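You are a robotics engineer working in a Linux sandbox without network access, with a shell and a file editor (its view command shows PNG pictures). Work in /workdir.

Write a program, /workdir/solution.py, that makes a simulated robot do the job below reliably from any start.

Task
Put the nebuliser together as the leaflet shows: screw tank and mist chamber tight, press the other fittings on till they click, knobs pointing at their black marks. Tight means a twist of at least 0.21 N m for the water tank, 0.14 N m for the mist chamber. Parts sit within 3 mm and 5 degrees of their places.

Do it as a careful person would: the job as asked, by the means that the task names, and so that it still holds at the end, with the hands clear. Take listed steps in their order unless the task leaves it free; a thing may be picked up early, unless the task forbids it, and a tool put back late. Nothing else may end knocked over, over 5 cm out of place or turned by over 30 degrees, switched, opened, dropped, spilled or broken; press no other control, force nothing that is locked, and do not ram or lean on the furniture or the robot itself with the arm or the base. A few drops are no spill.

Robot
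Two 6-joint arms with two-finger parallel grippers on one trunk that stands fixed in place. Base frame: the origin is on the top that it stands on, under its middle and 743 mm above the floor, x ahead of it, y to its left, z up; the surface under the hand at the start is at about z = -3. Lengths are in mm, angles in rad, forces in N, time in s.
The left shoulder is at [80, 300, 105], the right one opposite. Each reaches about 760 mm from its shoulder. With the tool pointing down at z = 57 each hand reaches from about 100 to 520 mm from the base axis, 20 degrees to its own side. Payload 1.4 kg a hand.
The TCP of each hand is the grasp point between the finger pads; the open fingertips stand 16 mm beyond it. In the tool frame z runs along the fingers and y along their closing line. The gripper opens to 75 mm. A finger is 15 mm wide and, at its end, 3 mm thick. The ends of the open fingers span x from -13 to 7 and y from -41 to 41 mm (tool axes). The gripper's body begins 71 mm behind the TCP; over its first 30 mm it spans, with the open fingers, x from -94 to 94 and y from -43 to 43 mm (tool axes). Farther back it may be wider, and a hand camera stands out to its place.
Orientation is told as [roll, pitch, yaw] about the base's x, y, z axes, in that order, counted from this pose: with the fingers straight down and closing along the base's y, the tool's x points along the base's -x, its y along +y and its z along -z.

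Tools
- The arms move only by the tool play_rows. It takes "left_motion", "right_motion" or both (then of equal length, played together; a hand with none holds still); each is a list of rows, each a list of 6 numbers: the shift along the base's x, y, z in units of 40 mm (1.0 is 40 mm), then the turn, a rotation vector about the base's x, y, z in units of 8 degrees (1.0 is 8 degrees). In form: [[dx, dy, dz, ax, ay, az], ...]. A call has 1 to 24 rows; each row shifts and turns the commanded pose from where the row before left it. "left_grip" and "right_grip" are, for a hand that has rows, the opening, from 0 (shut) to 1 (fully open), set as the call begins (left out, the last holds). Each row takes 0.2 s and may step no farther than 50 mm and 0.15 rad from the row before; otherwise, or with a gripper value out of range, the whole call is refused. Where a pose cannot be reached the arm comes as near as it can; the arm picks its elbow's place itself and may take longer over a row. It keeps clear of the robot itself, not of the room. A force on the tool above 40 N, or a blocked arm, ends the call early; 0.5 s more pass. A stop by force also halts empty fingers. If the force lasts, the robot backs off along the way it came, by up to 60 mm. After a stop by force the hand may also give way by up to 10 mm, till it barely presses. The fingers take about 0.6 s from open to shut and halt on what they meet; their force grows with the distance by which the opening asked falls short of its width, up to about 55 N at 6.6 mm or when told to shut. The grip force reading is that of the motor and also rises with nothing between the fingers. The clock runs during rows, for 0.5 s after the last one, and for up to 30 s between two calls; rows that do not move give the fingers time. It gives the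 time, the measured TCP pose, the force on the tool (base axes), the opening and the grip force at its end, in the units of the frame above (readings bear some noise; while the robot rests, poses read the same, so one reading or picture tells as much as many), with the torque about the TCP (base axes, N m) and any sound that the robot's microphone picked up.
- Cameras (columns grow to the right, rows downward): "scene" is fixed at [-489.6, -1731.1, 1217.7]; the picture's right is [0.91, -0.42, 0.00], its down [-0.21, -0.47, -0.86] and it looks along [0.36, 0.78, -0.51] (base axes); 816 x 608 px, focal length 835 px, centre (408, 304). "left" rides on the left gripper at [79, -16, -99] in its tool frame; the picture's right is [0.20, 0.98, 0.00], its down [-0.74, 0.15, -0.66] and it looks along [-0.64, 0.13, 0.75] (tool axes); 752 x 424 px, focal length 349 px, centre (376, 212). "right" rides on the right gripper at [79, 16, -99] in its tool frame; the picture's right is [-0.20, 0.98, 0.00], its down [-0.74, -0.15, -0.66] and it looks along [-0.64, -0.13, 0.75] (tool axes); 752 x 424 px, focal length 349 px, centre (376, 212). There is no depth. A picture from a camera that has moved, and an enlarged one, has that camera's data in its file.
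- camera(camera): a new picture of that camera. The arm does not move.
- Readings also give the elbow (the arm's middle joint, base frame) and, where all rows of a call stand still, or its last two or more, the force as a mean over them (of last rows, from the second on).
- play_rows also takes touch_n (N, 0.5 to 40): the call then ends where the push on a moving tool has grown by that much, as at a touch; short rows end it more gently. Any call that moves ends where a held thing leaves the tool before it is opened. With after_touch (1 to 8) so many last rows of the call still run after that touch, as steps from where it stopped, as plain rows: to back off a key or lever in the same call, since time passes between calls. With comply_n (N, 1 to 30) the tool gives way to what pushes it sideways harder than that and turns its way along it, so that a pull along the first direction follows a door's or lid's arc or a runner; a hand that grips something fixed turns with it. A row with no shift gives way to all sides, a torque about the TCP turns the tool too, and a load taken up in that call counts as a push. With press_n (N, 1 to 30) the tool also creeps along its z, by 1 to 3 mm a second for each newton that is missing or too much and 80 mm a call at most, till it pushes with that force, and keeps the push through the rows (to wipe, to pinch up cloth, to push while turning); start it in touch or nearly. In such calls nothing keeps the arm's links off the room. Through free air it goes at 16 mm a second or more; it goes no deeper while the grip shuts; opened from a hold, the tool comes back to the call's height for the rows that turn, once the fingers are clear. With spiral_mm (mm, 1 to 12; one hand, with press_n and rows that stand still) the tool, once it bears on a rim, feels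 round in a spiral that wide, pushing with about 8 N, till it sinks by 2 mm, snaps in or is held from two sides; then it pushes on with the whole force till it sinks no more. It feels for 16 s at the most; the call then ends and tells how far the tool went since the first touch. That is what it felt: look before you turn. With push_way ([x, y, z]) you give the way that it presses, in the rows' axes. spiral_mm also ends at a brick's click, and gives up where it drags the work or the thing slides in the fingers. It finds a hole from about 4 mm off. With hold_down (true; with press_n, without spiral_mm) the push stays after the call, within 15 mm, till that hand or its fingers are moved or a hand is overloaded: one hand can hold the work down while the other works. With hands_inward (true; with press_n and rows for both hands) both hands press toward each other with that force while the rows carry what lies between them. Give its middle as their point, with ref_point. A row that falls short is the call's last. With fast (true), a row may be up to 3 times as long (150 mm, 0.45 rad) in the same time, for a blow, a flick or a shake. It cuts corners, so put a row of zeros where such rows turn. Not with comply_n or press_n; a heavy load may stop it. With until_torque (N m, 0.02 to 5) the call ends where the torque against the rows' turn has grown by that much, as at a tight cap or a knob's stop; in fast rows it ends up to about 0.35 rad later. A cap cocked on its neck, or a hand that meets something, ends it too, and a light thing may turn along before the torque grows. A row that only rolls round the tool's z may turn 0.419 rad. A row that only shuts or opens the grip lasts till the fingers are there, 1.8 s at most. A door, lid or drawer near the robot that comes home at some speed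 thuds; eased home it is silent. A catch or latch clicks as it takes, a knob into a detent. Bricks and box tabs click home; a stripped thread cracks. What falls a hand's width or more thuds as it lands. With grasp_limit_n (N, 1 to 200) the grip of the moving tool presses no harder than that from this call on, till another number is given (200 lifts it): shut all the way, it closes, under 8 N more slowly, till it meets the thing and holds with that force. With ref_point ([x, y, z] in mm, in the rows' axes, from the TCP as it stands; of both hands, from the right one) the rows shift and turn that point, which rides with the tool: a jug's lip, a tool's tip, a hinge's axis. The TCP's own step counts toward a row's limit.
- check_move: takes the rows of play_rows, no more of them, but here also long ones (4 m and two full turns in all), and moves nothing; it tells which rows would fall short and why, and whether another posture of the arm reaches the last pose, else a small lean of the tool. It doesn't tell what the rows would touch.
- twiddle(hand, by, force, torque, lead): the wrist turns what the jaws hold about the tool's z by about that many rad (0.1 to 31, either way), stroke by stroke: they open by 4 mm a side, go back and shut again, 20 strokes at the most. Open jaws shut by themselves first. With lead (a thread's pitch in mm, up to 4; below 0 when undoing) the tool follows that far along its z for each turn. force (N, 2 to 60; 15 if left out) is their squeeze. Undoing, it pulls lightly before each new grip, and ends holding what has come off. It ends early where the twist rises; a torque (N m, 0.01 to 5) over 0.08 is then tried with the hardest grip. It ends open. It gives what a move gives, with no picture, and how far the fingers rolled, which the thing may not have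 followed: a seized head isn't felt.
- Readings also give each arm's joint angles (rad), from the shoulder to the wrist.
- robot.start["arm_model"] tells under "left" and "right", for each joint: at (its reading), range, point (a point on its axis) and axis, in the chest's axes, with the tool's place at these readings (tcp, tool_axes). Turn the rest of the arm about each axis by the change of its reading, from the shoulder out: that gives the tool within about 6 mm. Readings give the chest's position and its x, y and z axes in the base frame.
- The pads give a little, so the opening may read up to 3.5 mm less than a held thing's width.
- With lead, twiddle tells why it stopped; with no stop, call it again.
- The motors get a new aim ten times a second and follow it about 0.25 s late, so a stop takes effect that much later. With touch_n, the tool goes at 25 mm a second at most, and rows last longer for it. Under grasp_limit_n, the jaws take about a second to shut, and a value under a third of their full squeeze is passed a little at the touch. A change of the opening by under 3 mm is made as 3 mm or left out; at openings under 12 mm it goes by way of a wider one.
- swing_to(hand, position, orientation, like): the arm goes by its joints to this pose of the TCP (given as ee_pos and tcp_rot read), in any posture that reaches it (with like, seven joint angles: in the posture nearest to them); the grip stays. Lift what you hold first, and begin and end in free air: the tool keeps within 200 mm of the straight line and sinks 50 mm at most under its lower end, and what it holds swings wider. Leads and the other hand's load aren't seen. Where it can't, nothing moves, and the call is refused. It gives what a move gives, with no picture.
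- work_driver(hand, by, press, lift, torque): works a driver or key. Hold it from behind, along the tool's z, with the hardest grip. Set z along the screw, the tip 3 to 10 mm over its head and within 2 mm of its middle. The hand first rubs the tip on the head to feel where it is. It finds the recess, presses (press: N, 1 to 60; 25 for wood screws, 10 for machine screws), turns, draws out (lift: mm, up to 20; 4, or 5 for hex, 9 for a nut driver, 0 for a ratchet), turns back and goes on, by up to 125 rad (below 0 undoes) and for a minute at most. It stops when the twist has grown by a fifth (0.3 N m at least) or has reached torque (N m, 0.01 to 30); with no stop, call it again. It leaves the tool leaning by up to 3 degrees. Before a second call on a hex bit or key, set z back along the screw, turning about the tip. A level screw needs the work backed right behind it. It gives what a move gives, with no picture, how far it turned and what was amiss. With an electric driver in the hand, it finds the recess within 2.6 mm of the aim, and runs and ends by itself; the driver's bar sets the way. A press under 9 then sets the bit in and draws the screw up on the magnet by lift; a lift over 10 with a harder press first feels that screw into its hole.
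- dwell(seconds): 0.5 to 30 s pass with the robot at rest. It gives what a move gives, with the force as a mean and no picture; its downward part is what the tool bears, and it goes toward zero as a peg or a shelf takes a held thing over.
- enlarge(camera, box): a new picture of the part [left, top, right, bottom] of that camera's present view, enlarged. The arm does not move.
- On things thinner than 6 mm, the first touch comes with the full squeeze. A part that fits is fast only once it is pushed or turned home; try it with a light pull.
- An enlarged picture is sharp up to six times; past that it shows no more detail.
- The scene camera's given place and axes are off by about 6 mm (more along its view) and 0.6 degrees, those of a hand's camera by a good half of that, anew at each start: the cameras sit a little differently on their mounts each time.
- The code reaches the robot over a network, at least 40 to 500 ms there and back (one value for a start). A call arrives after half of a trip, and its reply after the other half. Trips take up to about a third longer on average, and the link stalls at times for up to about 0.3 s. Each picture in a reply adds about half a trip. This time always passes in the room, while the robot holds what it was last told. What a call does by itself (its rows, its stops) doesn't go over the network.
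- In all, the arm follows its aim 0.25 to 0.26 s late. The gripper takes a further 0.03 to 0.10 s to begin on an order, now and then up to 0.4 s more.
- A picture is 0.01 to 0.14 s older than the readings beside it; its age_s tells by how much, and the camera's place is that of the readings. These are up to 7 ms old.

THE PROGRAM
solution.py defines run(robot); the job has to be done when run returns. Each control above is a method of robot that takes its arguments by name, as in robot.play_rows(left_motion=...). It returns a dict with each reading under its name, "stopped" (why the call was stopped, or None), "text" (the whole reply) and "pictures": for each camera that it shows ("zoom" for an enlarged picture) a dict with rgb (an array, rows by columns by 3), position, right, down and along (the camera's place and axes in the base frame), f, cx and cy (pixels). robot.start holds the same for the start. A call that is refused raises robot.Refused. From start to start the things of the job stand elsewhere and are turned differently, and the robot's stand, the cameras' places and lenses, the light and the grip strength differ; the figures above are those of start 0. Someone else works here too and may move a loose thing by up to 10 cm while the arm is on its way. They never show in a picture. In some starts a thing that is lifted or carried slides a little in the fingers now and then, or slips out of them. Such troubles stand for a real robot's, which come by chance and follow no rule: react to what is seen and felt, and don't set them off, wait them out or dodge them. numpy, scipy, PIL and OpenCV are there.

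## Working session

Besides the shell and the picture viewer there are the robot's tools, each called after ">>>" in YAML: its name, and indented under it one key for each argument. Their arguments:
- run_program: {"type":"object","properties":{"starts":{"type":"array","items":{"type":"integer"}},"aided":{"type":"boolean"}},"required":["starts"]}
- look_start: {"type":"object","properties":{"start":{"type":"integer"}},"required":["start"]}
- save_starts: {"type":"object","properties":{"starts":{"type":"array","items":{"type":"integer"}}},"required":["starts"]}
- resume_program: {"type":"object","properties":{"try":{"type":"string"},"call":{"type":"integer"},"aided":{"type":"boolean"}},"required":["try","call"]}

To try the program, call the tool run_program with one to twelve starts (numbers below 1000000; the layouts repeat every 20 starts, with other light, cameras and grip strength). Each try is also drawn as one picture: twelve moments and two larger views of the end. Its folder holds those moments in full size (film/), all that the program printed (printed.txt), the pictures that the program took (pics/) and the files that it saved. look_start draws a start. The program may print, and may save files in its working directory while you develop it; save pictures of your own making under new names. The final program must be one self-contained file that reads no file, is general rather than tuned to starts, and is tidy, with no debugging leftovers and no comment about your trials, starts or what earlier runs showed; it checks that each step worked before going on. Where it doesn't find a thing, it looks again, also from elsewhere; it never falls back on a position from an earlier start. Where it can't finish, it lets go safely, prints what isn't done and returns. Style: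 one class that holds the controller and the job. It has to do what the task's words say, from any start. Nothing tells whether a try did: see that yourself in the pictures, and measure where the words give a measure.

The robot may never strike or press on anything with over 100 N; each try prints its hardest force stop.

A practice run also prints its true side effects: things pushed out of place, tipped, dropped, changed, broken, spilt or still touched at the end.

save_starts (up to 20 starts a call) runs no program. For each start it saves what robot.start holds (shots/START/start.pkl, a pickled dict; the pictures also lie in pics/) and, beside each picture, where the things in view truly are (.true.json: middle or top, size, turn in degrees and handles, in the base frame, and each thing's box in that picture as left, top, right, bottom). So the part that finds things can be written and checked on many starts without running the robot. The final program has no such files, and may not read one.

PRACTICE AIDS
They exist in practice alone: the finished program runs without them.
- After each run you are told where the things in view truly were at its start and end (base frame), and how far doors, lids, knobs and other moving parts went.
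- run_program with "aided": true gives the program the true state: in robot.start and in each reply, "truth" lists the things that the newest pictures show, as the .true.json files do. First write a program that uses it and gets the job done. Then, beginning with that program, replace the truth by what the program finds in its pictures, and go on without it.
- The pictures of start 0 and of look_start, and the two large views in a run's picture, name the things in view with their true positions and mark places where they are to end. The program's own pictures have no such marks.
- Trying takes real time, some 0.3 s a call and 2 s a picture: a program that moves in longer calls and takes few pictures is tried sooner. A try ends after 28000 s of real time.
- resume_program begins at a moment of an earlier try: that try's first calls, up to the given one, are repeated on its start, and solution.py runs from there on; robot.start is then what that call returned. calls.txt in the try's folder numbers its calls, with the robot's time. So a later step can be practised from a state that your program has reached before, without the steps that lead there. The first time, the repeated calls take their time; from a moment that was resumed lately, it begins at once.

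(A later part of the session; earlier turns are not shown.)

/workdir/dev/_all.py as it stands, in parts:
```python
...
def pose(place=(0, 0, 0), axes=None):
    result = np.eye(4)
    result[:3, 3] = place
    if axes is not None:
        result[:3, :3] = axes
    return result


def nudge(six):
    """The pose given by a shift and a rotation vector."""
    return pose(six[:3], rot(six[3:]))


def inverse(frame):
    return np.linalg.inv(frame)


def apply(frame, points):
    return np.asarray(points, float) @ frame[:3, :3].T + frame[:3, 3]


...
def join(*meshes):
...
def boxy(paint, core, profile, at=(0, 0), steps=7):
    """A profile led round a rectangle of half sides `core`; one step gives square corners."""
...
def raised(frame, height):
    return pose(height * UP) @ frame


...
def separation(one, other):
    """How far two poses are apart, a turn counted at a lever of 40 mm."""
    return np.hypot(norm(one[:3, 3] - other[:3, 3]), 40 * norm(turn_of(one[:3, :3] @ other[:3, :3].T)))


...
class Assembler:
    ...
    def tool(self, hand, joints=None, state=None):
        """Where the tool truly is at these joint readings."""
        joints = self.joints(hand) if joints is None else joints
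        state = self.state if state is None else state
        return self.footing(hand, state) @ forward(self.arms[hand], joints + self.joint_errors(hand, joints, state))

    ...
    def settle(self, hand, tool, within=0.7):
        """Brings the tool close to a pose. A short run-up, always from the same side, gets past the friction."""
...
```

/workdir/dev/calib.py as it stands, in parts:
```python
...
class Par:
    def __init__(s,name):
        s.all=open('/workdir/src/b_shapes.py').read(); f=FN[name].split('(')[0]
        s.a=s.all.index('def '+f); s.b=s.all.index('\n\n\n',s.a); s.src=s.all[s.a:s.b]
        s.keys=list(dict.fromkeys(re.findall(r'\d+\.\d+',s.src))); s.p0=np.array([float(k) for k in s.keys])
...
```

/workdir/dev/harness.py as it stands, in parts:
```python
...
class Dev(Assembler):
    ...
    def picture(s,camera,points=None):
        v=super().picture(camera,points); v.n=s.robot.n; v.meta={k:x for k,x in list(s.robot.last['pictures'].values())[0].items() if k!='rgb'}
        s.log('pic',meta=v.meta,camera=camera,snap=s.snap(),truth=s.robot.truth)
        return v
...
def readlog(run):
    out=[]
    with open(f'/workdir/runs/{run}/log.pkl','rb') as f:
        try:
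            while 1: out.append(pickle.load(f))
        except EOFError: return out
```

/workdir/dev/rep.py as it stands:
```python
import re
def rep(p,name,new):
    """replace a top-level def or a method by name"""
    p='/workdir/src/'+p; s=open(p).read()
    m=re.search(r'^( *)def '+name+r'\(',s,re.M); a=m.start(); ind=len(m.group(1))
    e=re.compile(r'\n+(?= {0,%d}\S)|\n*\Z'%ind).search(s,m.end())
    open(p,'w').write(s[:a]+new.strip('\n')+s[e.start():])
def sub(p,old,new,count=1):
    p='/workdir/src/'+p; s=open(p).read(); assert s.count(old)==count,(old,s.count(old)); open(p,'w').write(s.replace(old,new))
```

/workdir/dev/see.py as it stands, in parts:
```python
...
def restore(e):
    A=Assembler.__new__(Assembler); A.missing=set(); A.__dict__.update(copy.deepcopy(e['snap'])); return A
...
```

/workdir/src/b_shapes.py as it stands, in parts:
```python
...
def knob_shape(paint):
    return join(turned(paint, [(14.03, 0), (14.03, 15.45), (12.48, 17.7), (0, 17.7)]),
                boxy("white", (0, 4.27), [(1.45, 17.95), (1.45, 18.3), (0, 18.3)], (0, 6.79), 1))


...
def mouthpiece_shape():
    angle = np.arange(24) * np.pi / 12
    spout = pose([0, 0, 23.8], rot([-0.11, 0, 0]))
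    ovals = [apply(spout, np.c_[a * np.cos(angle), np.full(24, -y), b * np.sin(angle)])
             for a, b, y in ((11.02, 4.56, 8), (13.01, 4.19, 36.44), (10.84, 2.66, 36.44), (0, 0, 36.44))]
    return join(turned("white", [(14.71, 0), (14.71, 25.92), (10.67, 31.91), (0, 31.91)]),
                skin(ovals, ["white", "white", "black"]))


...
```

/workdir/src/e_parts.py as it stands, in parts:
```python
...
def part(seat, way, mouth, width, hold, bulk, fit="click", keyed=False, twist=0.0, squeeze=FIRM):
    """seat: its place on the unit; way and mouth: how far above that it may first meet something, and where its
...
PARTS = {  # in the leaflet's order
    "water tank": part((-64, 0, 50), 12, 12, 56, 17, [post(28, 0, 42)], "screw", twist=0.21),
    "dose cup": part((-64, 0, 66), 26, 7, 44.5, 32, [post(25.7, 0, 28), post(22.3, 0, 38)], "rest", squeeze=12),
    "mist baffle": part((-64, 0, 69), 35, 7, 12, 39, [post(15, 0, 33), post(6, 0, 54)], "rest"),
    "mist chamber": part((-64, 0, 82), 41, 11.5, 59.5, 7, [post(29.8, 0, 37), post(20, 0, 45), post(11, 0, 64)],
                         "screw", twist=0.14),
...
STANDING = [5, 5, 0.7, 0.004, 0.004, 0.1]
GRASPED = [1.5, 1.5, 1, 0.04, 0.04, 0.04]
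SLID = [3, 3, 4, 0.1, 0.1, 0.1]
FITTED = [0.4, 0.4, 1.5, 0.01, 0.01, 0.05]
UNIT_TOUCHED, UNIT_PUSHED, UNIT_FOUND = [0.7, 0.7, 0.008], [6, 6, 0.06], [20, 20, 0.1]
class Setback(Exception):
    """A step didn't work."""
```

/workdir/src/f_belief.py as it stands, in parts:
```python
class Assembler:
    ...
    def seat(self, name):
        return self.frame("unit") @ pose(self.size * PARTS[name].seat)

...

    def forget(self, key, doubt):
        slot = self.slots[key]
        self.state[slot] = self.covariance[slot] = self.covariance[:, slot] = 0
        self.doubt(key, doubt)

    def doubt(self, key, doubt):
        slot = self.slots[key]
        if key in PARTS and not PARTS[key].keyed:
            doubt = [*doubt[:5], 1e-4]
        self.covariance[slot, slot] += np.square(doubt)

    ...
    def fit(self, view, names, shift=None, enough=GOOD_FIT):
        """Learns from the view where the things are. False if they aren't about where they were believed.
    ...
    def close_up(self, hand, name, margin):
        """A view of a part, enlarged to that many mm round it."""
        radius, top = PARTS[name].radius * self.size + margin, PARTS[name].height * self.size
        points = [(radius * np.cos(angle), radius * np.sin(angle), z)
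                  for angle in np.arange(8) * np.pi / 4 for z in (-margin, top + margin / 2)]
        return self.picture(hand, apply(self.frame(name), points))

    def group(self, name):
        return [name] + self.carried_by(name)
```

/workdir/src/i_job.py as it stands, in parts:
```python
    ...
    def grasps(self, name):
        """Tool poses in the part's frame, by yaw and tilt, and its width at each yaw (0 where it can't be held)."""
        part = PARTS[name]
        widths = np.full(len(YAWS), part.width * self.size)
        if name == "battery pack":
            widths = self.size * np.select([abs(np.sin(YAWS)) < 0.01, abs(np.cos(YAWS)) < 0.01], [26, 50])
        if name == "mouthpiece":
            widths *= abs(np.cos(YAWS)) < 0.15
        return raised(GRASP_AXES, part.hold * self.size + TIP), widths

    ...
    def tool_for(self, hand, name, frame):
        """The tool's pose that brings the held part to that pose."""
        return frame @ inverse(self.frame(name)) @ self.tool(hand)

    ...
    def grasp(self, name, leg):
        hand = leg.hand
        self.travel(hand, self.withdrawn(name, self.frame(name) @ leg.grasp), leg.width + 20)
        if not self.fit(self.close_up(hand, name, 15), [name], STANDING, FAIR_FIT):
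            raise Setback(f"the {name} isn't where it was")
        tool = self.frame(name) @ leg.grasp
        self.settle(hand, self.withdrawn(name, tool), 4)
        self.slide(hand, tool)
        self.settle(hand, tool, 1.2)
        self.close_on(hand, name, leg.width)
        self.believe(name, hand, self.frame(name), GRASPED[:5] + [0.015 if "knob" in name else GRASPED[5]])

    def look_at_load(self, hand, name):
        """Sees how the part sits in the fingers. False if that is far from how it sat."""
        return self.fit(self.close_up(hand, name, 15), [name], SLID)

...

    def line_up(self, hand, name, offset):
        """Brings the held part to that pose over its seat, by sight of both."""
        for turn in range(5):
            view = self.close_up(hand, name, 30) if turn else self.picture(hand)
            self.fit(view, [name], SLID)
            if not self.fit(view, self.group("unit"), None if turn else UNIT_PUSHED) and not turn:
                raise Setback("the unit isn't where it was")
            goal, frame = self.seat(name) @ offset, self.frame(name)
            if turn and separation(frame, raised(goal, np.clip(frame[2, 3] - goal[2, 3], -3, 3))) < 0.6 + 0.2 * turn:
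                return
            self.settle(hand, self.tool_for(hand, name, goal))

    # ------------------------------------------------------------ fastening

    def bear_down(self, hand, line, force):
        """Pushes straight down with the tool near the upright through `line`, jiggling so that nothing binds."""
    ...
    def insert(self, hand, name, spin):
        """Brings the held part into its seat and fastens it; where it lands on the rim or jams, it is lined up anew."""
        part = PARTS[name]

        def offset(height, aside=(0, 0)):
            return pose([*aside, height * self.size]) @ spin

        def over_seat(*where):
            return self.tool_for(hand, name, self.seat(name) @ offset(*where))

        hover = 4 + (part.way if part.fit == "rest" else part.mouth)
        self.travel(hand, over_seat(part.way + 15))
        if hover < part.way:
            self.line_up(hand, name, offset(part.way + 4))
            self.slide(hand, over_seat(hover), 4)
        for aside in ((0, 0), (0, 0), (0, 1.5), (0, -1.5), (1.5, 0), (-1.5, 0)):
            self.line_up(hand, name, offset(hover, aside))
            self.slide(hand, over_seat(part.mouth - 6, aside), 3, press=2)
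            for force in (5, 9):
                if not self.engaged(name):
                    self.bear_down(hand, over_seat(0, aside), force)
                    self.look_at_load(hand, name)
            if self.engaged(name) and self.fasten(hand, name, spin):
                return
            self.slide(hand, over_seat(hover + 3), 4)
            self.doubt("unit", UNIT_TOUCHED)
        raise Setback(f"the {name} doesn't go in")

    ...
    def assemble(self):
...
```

View /workdir/pics/a.png

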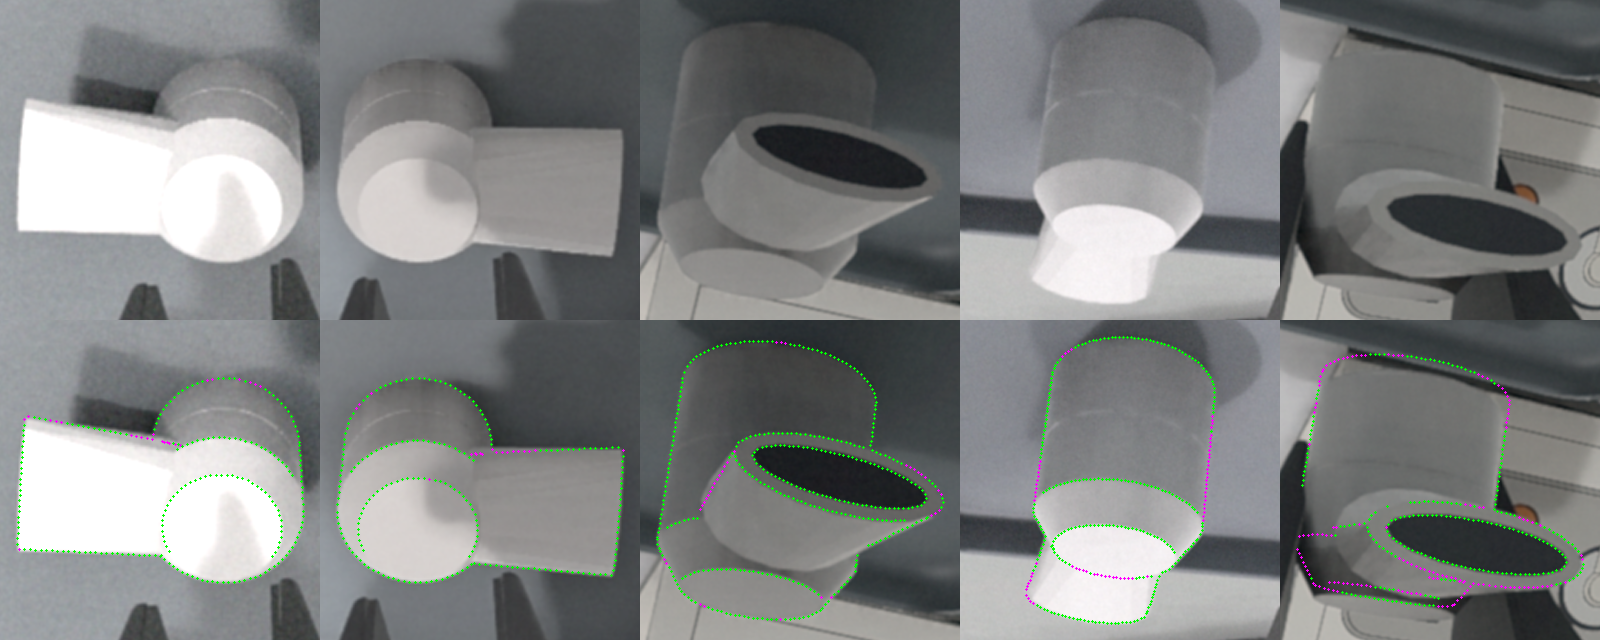

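```bash
cd /workdir/dev && export OMP_NUM_THREADS=1 OPENBLAS_NUM_THREADS=1 && cat /tmp/args && python - <<'E'
from rep import sub
sub('b_shapes.py','''[(14.03, 0), (14.03, 15.45), (12.48, 17.7), (0, 17.7)]),
                boxy("white", (0, 4.27), [(1.45, 17.95), (1.45, 18.3), (0, 18.3)], (0, 6.79), 1))''','''[(14.03, 0), (14.03, 15.45), (12.48, 17.7), (0, 17.7)]),
                boxy("white", (0, 4.27), [(1.5, 18.0), (1.5, 18.25), (0, 18.25)], (0, 6.79), 1))''')
sub('b_shapes.py','(11.02, 4.56, 8)','(10.8, 8.6, 8)')
sub('b_shapes.py','pose([0, 0, 23.8], rot([-0.11, 0, 0]))','pose([0, 0, 23.0], rot([-0.13, 0, 0]))')
E
(N=110 IT=9 python calib.py mouthp 34 36 save > /tmp/m.txt & sleep 20; python t_hy.py knob 34 36; wait); cat /tmp/m.txt; python t_hy.py mouth 34 36
```

```text
34.18,mouth,730 34.56,mouth,613 34.15,mouth,715 36.79,mouth,632 34.15,mouth,723
tray 104 rms 0.58 q 0.714 claimed 0.75 worst [1.5, 1.5, 1.3, 1.2, 1.1, 1.1]
    -180:0.1±0.5 -135:0.1±0.5 -90:-0.2±0.5 -45:0.5±0.4 0:0.3±0.5 45:0.3±0.4 90:0.7±0.1 135:0.6±0.5
held 152 rms 1.18 q 0.654 claimed 1.24 worst [-2.9, -2.8, -2.7, -2.7, 2.7, -2.6]
    -180:0.3±0.5 -135:-1.1±0.6 -90:-0.6±1.4 -45:0.2±0.9 45:0.4±0.6 90:-1.0±0.5 135:1.0±0.9
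[('34.59', 637, 560, -2.9), ('36.78', 447, 552, -2.8), ('34.59', 686, 572, -2.7), ('34.59', 646, 556, -2.7), ('34.57', 510, 871, 2.7)]
3 109 110 [0.7   0.503 0.887]
8 109 110 [0.699 0.499 0.882]
def mouthpiece_shape():
    angle = np.arange(24) * np.pi / 12
    spout = pose([0, 0, 23.33], rot([-0.12, 0, 0]))
    ovals = [apply(spout, np.c_[a * np.cos(angle), np.full(24, -y), b * np.sin(angle)])
             for a, b, y in ((11.03, 8.70, 8), (13.01, 4.15, 36.61), (10.82, 2.67, 36.61), (0, 0, 36.61))]
    return join(turned("white", [(14.75, 0), (14.75, 25.81), (10.71, 31.80), (0, 31.80)]),
                skin(ovals, ["white", "white", "black"]))
tray 80 rms 0.52 q 0.722 claimed 0.37 worst [1.4, 1.3, 1.2, 1.2, 1.1, 0.9]
    -180:0.0±0.4 -135:-0.2±0.3 -90:-0.1±0.4 -45:0.0±0.0 0:0.1±0.6 90:0.8±0.4 135:0.6±0.4
held 112 rms 2.23 q 0.661 claimed 0.55 worst [-8.8, -8.4, -8.2, -6.8, 6.3, -5.1]
    -180:0.0±0.4 -45:-4.3±0.0 0:-0.3±3.0
[('34.59', 902, 643, -8.8), ('34.59', 892, 494, -8.4), ('36.79', 656, 564, -8.2), ('36.82', 571, 479, -6.8), ('34.59', 883, 494, 6.3)]
```

```bash
cd /workdir/dev && export OMP_NUM_THREADS=1 OPENBLAS_NUM_THREADS=1; python - <<'E'
from see import *
w=lambda a:(a+180)%360-180
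for d in sorted(glob.glob('/workdir/runs/03[46]_*')):
    out=[]; key=None
    for e in readlog(os.path.basename(d)):
        if e['kind']=='match' and 'mouthpiece' in e['snap']['anchors'] and e['snap']['anchors']['mouthpiece'][0] in HANDS:
            A=restore(e); h,an=A.anchors['mouthpiece']
            if an.sum()!=key: out={}; key=an.sum()
            x=A.state[A.slots['mouthpiece']]; T=A.tool(h); g=inverse(an)[:3,3]
            out[e['pic']]=(norm(apply(nudge(x),g)-g),np.degrees(norm(x[3:5])),w(e['truth']['mouthpiece']['yaw']-np.degrees(np.arctan2(T[1,1],T[0,1]))))
    v=list(out.values()); print(d[-11:],'away' if an[0,1]>0 else 'near',' '.join('%.1f/%.1f'%a[:2] for a in v[1:]),'true yaw change %.1f'%w(v[-1][2]-v[0][2]))
E
```

```text
034_start10 away 1.4/4.1 1.4/3.8 true yaw change 1.9
034_start11 away 0.4/0.3 0.4/0.3 true yaw change -1.0
034_start12 near 0.9/0.3 0.9/0.3 0.9/0.3 0.9/0.3 true yaw change -0.7
034_start13 away 0.9/0.2 0.9/0.2 0.9/0.2 0.9/0.2 true yaw change -0.2
034_start15 near 0.6/0.1 0.7/0.0 0.7/0.1 0.7/0.1 true yaw change 0.4
034_start18 away 1.0/0.2 0.9/0.2 0.9/0.2 true yaw change -1.0
034_start54 away 0.4/0.3 0.4/0.3 0.4/0.3 true yaw change -0.2
034_start56 away 2.4/0.2 2.4/0.3 2.4/0.4 2.4/0.4 true yaw change 0.3
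034_start57 away 1.3/0.2 1.3/0.2 1.3/0.2 1.3/0.2 true yaw change -0.6
034_start59 away 21.4/0.4 21.5/0.4 21.5/0.4 21.6/0.4 21.6/0.4 21.6/0.4 true yaw change -0.3
036_start60 away 1.7/0.2 1.5/0.3 1.5/0.3 true yaw change 0.2
036_start70 away 1.1/0.3 1.1/0.3 1.1/0.3 1.1/0.3 true yaw change 0.7
036_start71 away 1.5/0.4 1.5/0.3 1.5/0.3 1.5/0.3 true yaw change 0.3
036_start72 near 1.1/0.4 1.1/0.5 1.1/0.5 true yaw change -0.5
036_start73 away 1.2/0.2 1.2/0.2 1.1/0.1 1.1/0.1 true yaw change 0.3
036_start74 away 1.1/0.3 1.1/0.3 1.1/0.3 true yaw change 0.3
036_start75 near 0.7/0.3 0.8/0.3 0.8/0.3 0.8/0.3 true yaw change 2.5
036_start76 away 0.7/0.1 0.7/0.1 0.7/0.1 true yaw change 0.3
036_start77 away 1.8/0.6 1.8/0.6 1.9/0.6 true yaw change 0.1
036_start78 away 0.4/0.7 0.4/0.3 0.3/0.4 true yaw change 0.0
036_start79 away 1.3/0.8 0.9/0.4 0.8/0.4 0.8/0.4 true yaw change -0.4
036_start82 away 0.5/0.2 0.5/0.1 true yaw change -0.2
```

```bash
cd /workdir/dev && python - <<'E'
from rep import sub,rep
rep('i_job.py','line_up','''
    def line_up(self, hand, name, offset):
        """Brings the held part to that pose over its seat, by sight of both."""
        self.look_at_load(hand, name)
        if not self.fit(self.picture(hand), self.group("unit"), UNIT_PUSHED):
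            raise Setback("the unit isn't where it was")
        for close_enough in (0.8, 1.0, 1.2, 1.4, 1.6):
            self.settle(hand, self.tool_for(hand, name, self.seat(name) @ offset))
            view = self.close_up(hand, name, 30)
            self.fit(view, [name], SLID)
            self.fit(view, self.group("unit"))
            goal, frame = self.seat(name) @ offset, self.frame(name)
            if separation(frame, raised(goal, np.clip(frame[2, 3] - goal[2, 3], -3, 3))) < close_enough:
                return
''')
sub('f_belief.py','''        if key in PARTS and not PARTS[key].keyed:''','''        if key in PARTS and not self.turn_shows(key):''')
sub('f_belief.py','''    def forget(self''','''    def turn_shows(self, name):
        """Whether a part's turn can be seen: not if it is round, nor if its spout is held away from the camera."""
        carrier, anchor = self.anchors[name]
        return PARTS[name].keyed and not (name == "mouthpiece" and carrier in HANDS and anchor[0, 1] > 0)

    def forget(self''')
sub('i_job.py','''GRASPED[:5] + [0.015 if "knob" in name else GRASPED[5]])''','''GRASPED_FLAT if name == "battery pack" else GRASPED)''')
sub('e_parts.py','''GRASPED = [1.5, 1.5, 1, 0.04, 0.04, 0.04]
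''','''GRASPED = [1.5, 1.5, 1, 0.04, 0.04, 0.015]
GRASPED_FLAT = [1.5, 1.5, 1, 0.04, 0.04, 0.04]
''')
sub('i_job.py','''        part = PARTS[name]

        def offset(''','''        part, as_taken = PARTS[name], inverse(self.tool(hand)) @ self.frame(name)

        def offset(''')
sub('i_job.py','''            self.line_up(hand, name, offset(hover, aside))
''','''            self.line_up(hand, name, offset(hover, aside))
            slid = separation(self.tool(hand) @ as_taken, self.frame(name)) > 2.5
            if slid and part.keyed and not self.turn_shows(name) and len(self.shunned) < 2:
                raise Setback(f"the {name} has slid in the fingers")
''')
E
cat > ../solution.py <<'E'
import sys; sys.path.insert(0,'/workdir/dev')
from harness import *
class T(Dev):
    """each part meets one made-up setback over its seat"""
    done=set()
    def line_up(s,h,name,o):
        super().line_up(h,name,o)
        if name not in s.done:
            s.done.add(name); raise Setback('made up')
def run(robot):
    A=T(robot); t=time.time()
    try: A.assemble()
    except Exception: traceback.print_exc(file=sys.stdout)
    print('real',time.time()-t,'cpu',time.process_time(),' '*2500)
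E
cp ../solution.py setb.py; python -c "import harness"
```

```text
(no output)
```

>>> run_program:
  starts: [81,83,84,85,86,87,88,89]
  aided: true

```text
start 81: the program ran to its end; ended at 2085 s after 1047 calls; force stops 0; side effects: none; picture: runs/037_start81/film.png
truly, at the start (base frame, mm): nebuliser unit middle [282.0, 45.0, 33.0], turned -2.0 degrees; dose cup middle [266.0, 277.0, 22.0], turned -94.0 degrees; mist baffle middle [332.0, 335.0, 30.0], turned -94.0 degrees; water tank middle [398.0, 388.0, 24.0], turned -94.0 degrees; mist chamber middle [274.0, 402.0, 35.0], turned -94.0 degrees; pleated tube middle [390.0, 269.0, 25.0], turned -94.0 degrees; mouthpiece middle [358.0, -160.0, 18.0], turned -94.0 degrees; filter cover middle [253.0, -148.0, 18.0], turned -94.0 degrees; battery pack middle [359.0, -276.0, 28.0], turned -74.0 degrees; timer knob middle [223.0, -282.0, 11.0], turned -69.0 degrees; mist knob middle [291.0, -284.0, 11.0], turned -129.0 degrees; chamber tray middle [332.0, 330.0, 6.0], turned -94.0 degrees; controls tray middle [297.0, -219.0, 4.0], turned -94.0 degrees; nebuliser leaflet middle [552.0, 28.0, 130.0], turned -94.0 degrees
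truly, at the end (base frame, mm): nebuliser unit middle [282.0, 45.0, 33.0], turned -2.0 degrees; dose cup middle [215.0, 48.0, 87.0], turned -113.0 degrees; mist baffle middle [215.0, 49.0, 98.0], turned 149.0 degrees; water tank middle [215.0, 48.0, 72.0], turned 52.0 degrees; mist chamber middle [215.0, 48.0, 117.0], turned -4.0 degrees; pleated tube middle [215.0, 48.0, 158.0], turned 154.0 degrees; mouthpiece middle [215.0, 37.0, 185.0], turned -3.0 degrees; filter cover middle [295.0, 76.0, 67.0], turned -111.0 degrees; battery pack middle [362.0, 73.0, 76.0], turned -2.0 degrees; timer knob middle [293.0, 9.0, 60.0], turned -3.0 degrees; mist knob middle [359.0, 7.0, 60.0], turned -1.0 degrees; chamber tray middle [332.0, 330.0, 6.0], turned -94.0 degrees; controls tray middle [297.0, -219.0, 4.0], turned -94.0 degrees

start 83: the program ran to its end; ended at 2084 s after 1057 calls; force stops 0; side effects: none; picture: runs/037_start83/film.png
truly, at the start (base frame, mm): nebuliser unit middle [310.0, 60.0, 26.0], turned -161.0 degrees; dose cup middle [340.0, 268.0, 15.0], turned -105.0 degrees; mist baffle middle [413.0, 311.0, 23.0], turned -105.0 degrees; air filter middle [215.0, -211.0, 10.0], turned -105.0 degrees; water tank middle [484.0, 349.0, 17.0], turned -105.0 degrees; mist chamber middle [370.0, 384.0, 28.0], turned -105.0 degrees; pleated tube middle [455.0, 238.0, 19.0], turned -105.0 degrees; mouthpiece middle [345.0, -179.0, 13.0], turned -105.0 degrees; filter cover middle [242.0, -147.0, 12.0], turned -105.0 degrees; battery pack middle [324.0, -295.0, 21.0], turned -85.0 degrees; mist knob middle [254.0, -290.0, 5.0], turned -140.0 degrees; chamber tray middle [411.0, 306.0, 0.0], turned -105.0 degrees; controls tray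 middle [273.0, -226.0, -1.0], turned -105.0 degrees; nebuliser leaflet middle [581.0, 22.0, 125.0], turned -105.0 degrees
truly, at the end (base frame, mm): nebuliser unit middle [310.0, 61.0, 26.0], turned -161.0 degrees; mist chamber middle [370.0, 82.0, 107.0], turned 61.0 degrees; pleated tube middle [370.0, 82.0, 146.0], turned 162.0 degrees; mouthpiece middle [367.0, 92.0, 171.0], turned -161.0 degrees; mist knob middle [228.0, 69.0, 52.0], turned -161.0 degrees; chamber tray middle [412.0, 306.0, 0.0], turned -105.0 degrees; controls tray middle [273.0, -226.0, -1.0], turned -105.0 degrees

start 84: the program ran to its end; ended at 2465 s after 1080 calls; force stops 0; side effects: none; picture: runs/037_start84/film.png
truly, at the start (base frame, mm): nebuliser unit middle [309.0, 30.0, 30.0], turned -15.0 degrees; dose cup middle [251.0, 252.0, 19.0], turned -87.0 degrees; mist baffle middle [307.0, 314.0, 27.0], turned -87.0 degrees; air filter middle [289.0, -255.0, 14.0], turned -86.0 degrees; water tank middle [364.0, 371.0, 21.0], turned -87.0 degrees; mist chamber middle [245.0, 371.0, 32.0], turned -87.0 degrees; pleated tube middle [370.0, 257.0, 22.0], turned -87.0 degrees; mouthpiece middle [408.0, -178.0, 16.0], turned -86.0 degrees; battery pack middle [426.0, -302.0, 25.0], turned -66.0 degrees; timer knob middle [282.0, -329.0, 9.0], turned -61.0 degrees; mist knob middle [355.0, -321.0, 9.0], turned -121.0 degrees; controls tray middle [351.0, -251.0, 2.0], turned -86.0 degrees; chamber tray middle [308.0, 309.0, 4.0], turned -87.0 degrees; nebuliser leaflet middle [569.0, 42.0, 129.0], turned -86.0 degrees
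truly, at the end (base frame, mm): nebuliser unit middle [308.0, 30.0, 30.0], turned -15.0 degrees; dose cup middle [247.0, 46.0, 81.0], turned -96.0 degrees; mist baffle middle [247.0, 45.0, 92.0], turned -68.0 degrees; water tank middle [247.0, 46.0, 67.0], turned -136.0 degrees; mist chamber middle [247.0, 46.0, 110.0], turned 3.0 degrees; pleated tube middle [247.0, 46.0, 149.0], turned -49.0 degrees; mouthpiece middle [244.0, 36.0, 174.0], turned -15.0 degrees; filter cover middle [327.0, 55.0, 62.0], turned -86.0 degrees; battery pack middle [389.0, 39.0, 71.0], turned -15.0 degrees; timer knob middle [311.0, -6.0, 55.0], turned -14.0 degrees; mist knob middle [372.0, -22.0, 55.0], turned -15.0 degrees; chamber tray middle [308.0, 309.0, 4.0], turned -87.0 degrees; controls tray middle [352.0, -251.0, 2.0], turned -86.0 degrees; nebuliser leaflet middle [569.0, 42.0, 129.0], turned -86.0 degrees

start 85: the program ran to its end; ended at 2187 s after 1119 calls; force stops 0; side effects: none; picture: runs/037_start85/film.png
truly, at the start (base frame, mm): nebuliser unit middle [287.0, 173.0, 27.0], turned 101.0 degrees; dose cup middle [174.0, 358.0, 15.0], turned -76.0 degrees; air filter middle [296.0, -118.0, 9.0], turned -76.0 degrees; water tank middle [267.0, 508.0, 17.0], turned -76.0 degrees; mist chamber middle [143.0, 481.0, 29.0], turned -76.0 degrees; pleated tube middle [297.0, 390.0, 19.0], turned -76.0 degrees; mouthpiece middle [402.0, -19.0, 12.0], turned -76.0 degrees; filter cover middle [288.0, -43.0, 12.0], turned -76.0 degrees; battery pack middle [443.0, -141.0, 21.0], turned -56.0 degrees; timer knob middle [303.0, -194.0, 4.0], turned -51.0 degrees; mist knob middle [374.0, -173.0, 4.0], turned -111.0 degrees; nebuliser leaflet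 middle [522.0, 224.0, 123.0], turned -76.0 degrees; controls tray middle [358.0, -102.0, -3.0], turned -76.0 degrees; chamber tray middle [221.0, 431.0, -1.0], turned -76.0 degrees
truly, at the end (base frame, mm): nebuliser unit middle [287.0, 173.0, 27.0], turned 101.0 degrees; dose cup middle [300.0, 106.0, 81.0], turned -100.0 degrees; mist baffle middle [299.0, 107.0, 93.0], turned -102.0 degrees; water tank middle [300.0, 107.0, 66.0], turned -114.0 degrees; mist chamber middle [300.0, 107.0, 112.0], turned -171.0 degrees; pleated tube middle [300.0, 107.0, 154.0], turned -150.0 degrees; mouthpiece middle [311.0, 109.0, 181.0], turned 101.0 degrees; filter cover middle [253.0, 179.0, 61.0], turned -162.0 degrees; battery pack middle [241.0, 246.0, 71.0], turned 101.0 degrees; timer knob middle [320.0, 192.0, 54.0], turned 101.0 degrees; mist knob middle [307.0, 259.0, 54.0], turned 101.0 degrees; chamber tray middle [221.0, 431.0, -1.0], turned -76.0 degrees; nebuliser leaflet middle [522.0, 224.0, 123.0], turned -76.0 degrees; controls tray middle [358.0, -102.0, -3.0], turned -76.0 degrees

start 86: the program ran to its end; ended at 2063 s after 1059 calls; force stops 0; side effects: none; picture: runs/037_start86/film.png
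truly, at the start (base frame, mm): nebuliser unit middle [326.0, -35.0, 31.0], turned -180.0 degrees; dose cup middle [243.0, 196.0, 19.0], turned -77.0 degrees; mist baffle middle [291.0, 271.0, 28.0], turned -77.0 degrees; air filter middle [349.0, -285.0, 14.0], turned -77.0 degrees; water tank middle [340.0, 341.0, 21.0], turned -77.0 degrees; mist chamber middle [216.0, 319.0, 33.0], turned -77.0 degrees; pleated tube middle [366.0, 223.0, 23.0], turned -77.0 degrees; mouthpiece middle [459.0, -189.0, 16.0], turned -77.0 degrees; filter cover middle [343.0, -209.0, 16.0], turned -77.0 degrees; battery pack middle [496.0, -313.0, 26.0], turned -57.0 degrees; timer knob middle [353.0, -361.0, 9.0], turned -52.0 degrees; mist knob middle [426.0, -343.0, 9.0], turned -112.0 degrees; controls tray middle [412.0, -271.0, 2.0], turned -77.0 degrees; chamber tray middle [292.0, 266.0, 3.0], turned -77.0 degrees; nebuliser leaflet middle [586.0, 50.0, 128.0], turned -77.0 degrees
truly, at the end (base frame, mm): nebuliser unit middle [327.0, -35.0, 31.0], turned -180.0 degrees; dose cup middle [394.0, -35.0, 85.0], turned -32.0 degrees; mist baffle middle [394.0, -35.0, 96.0], turned -164.0 degrees; water tank middle [394.0, -34.0, 70.0], turned -121.0 degrees; mist chamber middle [394.0, -34.0, 115.0], turned 99.0 degrees; pleated tube middle [394.0, -34.0, 157.0], turned -137.0 degrees; mouthpiece middle [394.0, -23.0, 184.0], turned -180.0 degrees; filter cover middle [314.0, -66.0, 65.0], turned -145.0 degrees; battery pack middle [247.0, -66.0, 74.0], turned -180.0 degrees; timer knob middle [314.0, 1.0, 58.0], turned 180.0 degrees; mist knob middle [247.0, 1.0, 58.0], turned 180.0 degrees; chamber tray middle [293.0, 267.0, 3.0], turned -77.0 degrees; controls tray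 middle [412.0, -271.0, 2.0], turned -77.0 degrees

start 87: the program ran to its end; ended at 2150 s after 945 calls; force stops 0; side effects: none; picture: runs/037_start87/film.png
truly, at the start (base frame, mm): nebuliser unit middle [252.0, 5.0, 32.0], turned -39.0 degrees; dose cup middle [280.0, 225.0, 21.0], turned -96.0 degrees; mist baffle middle [347.0, 279.0, 29.0], turned -96.0 degrees; air filter middle [226.0, -266.0, 16.0], turned -96.0 degrees; water tank middle [413.0, 327.0, 23.0], turned -96.0 degrees; mist chamber middle [293.0, 346.0, 34.0], turned -96.0 degrees; pleated tube middle [400.0, 212.0, 25.0], turned -96.0 degrees; mouthpiece middle [352.0, -215.0, 18.0], turned -96.0 degrees; filter cover middle [244.0, -198.0, 18.0], turned -96.0 degrees; battery pack middle [347.0, -335.0, 27.0], turned -76.0 degrees; timer knob middle [206.0, -335.0, 11.0], turned -71.0 degrees; mist knob middle [276.0, -340.0, 11.0], turned -131.0 degrees; chamber tray middle [346.0, 274.0, 6.0], turned -96.0 degrees; controls tray middle [286.0, -273.0, 5.0], turned -96.0 degrees; nebuliser leaflet middle [554.0, -26.0, 130.0], turned -96.0 degrees
truly, at the end (base frame, mm): nebuliser unit middle [252.0, 5.0, 32.0], turned -40.0 degrees; dose cup middle [202.0, 46.0, 84.0], turned -100.0 degrees; mist baffle middle [202.0, 46.0, 95.0], turned -105.0 degrees; water tank middle [202.0, 46.0, 70.0], turned -38.0 degrees; mist chamber middle [202.0, 46.0, 114.0], turned -35.0 degrees; pleated tube middle [202.0, 46.0, 153.0], turned -113.0 degrees; mouthpiece middle [195.0, 38.0, 179.0], turned -40.0 degrees; filter cover middle [281.0, 21.0, 65.0], turned -9.0 degrees; battery pack middle [330.0, -21.0, 74.0], turned -40.0 degrees; timer knob middle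 [239.0, -29.0, 58.0], turned -39.0 degrees; mist knob middle [289.0, -71.0, 58.0], turned -40.0 degrees; controls tray middle [286.0, -273.0, 5.0], turned -96.0 degrees; chamber tray middle [346.0, 274.0, 6.0], turned -96.0 degrees; nebuliser leaflet middle [554.0, -26.0, 130.0], turned -96.0 degrees

start 88: the program ran to its end; ended at 2190 s after 1124 calls; force stops 0; side effects: none; picture: runs/037_start88/film.png
truly, at the start (base frame, mm): nebuliser unit middle [323.0, 77.0, 32.0], turned 72.0 degrees; dose cup middle [267.0, 294.0, 21.0], turned -91.0 degrees; mist baffle middle [328.0, 354.0, 29.0], turned -91.0 degrees; water tank middle [390.0, 408.0, 23.0], turned -91.0 degrees; mist chamber middle [269.0, 415.0, 34.0], turned -91.0 degrees; pleated tube middle [388.0, 292.0, 24.0], turned -91.0 degrees; mouthpiece middle [382.0, -136.0, 18.0], turned -91.0 degrees; filter cover middle [271.0, -129.0, 18.0], turned -91.0 degrees; battery pack middle [390.0, -258.0, 27.0], turned -71.0 degrees; timer knob middle [247.0, -272.0, 11.0], turned -66.0 degrees; mist knob middle [318.0, -271.0, 11.0], turned -126.0 degrees; chamber tray middle [328.0, 349.0, 6.0], turned -91.0 degrees; controls tray middle [321.0, -201.0, 4.0], turned -91.0 degrees; nebuliser leaflet middle [564.0, 71.0, 130.0], turned -91.0 degrees
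truly, at the end (base frame, mm): nebuliser unit middle [238.0, 88.0, 32.0], turned 79.0 degrees; dose cup middle [226.0, 25.0, 84.0], turned -108.0 degrees; mist baffle middle [226.0, 26.0, 95.0], turned -116.0 degrees; mist chamber middle [226.0, 24.0, 113.0], turned 90.0 degrees; pleated tube middle [226.0, 24.0, 153.0], turned -125.0 degrees; mouthpiece middle [237.0, 22.0, 179.0], turned 79.0 degrees; filter cover middle [211.0, 106.0, 64.0], turned -43.0 degrees; battery pack middle [224.0, 169.0, 73.0], turned 80.0 degrees; timer knob middle [275.0, 93.0, 58.0], turned 79.0 degrees; mist knob middle [287.0, 157.0, 58.0], turned 79.0 degrees; chamber tray middle [329.0, 349.0, 6.0], turned -91.0 degrees; controls tray middle [321.0, -201.0, 4.0], turned -91.0 degrees; nebuliser leaflet middle [564.0, 71.0, 130.0], turned -91.0 degrees

start 89: the program ran to its end; ended at 1970 s after 1025 calls; force stops 0; side effects: none; picture: runs/037_start89/film.png
truly, at the start (base frame, mm): nebuliser unit middle [323.0, 18.0, 33.0], turned -2.0 degrees; dose cup middle [317.0, 298.0, 22.0], turned -97.0 degrees; mist baffle middle [384.0, 350.0, 30.0], turned -97.0 degrees; air filter middle [237.0, -211.0, 17.0], turned -97.0 degrees; water tank middle [450.0, 396.0, 24.0], turned -97.0 degrees; mist chamber middle [332.0, 416.0, 35.0], turned -97.0 degrees; pleated tube middle [435.0, 283.0, 25.0], turned -97.0 degrees; mouthpiece middle [367.0, -160.0, 19.0], turned -97.0 degrees; filter cover middle [256.0, -141.0, 19.0], turned -97.0 degrees; battery pack middle [361.0, -283.0, 28.0], turned -77.0 degrees; mist knob middle [288.0, -288.0, 12.0], turned -132.0 degrees; chamber tray middle [383.0, 345.0, 7.0], turned -97.0 degrees; controls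 tray middle [298.0, -219.0, 6.0], turned -97.0 degrees; nebuliser leaflet middle [583.0, 96.0, 132.0], turned -99.0 degrees
truly, at the end (base frame, mm): nebuliser unit middle [323.0, 18.0, 33.0], turned -3.0 degrees; dose cup middle [260.0, 21.0, 84.0], turned -99.0 degrees; mist baffle middle [259.0, 21.0, 95.0], turned -110.0 degrees; water tank middle [259.0, 21.0, 70.0], turned -133.0 degrees; mist chamber middle [259.0, 21.0, 113.0], turned 12.0 degrees; pleated tube middle [259.0, 21.0, 152.0], turned -117.0 degrees; mouthpiece middle [259.0, 10.0, 177.0], turned -3.0 degrees; filter cover middle [336.0, 47.0, 65.0], turned -32.0 degrees; battery pack middle [399.0, 44.0, 74.0], turned -3.0 degrees; timer knob middle [333.0, -16.0, 58.0], turned -2.0 degrees; mist knob middle [396.0, -19.0, 58.0], turned -3.0 degrees; controls tray middle [298.0, -219.0, 6.0], turned -97.0 degrees; chamber tray middle [383.0, 345.0, 7.0], turned -97.0 degrees; nebuliser leaflet middle [583.0, 96.0, 132.0], turned -99.0 degrees
```

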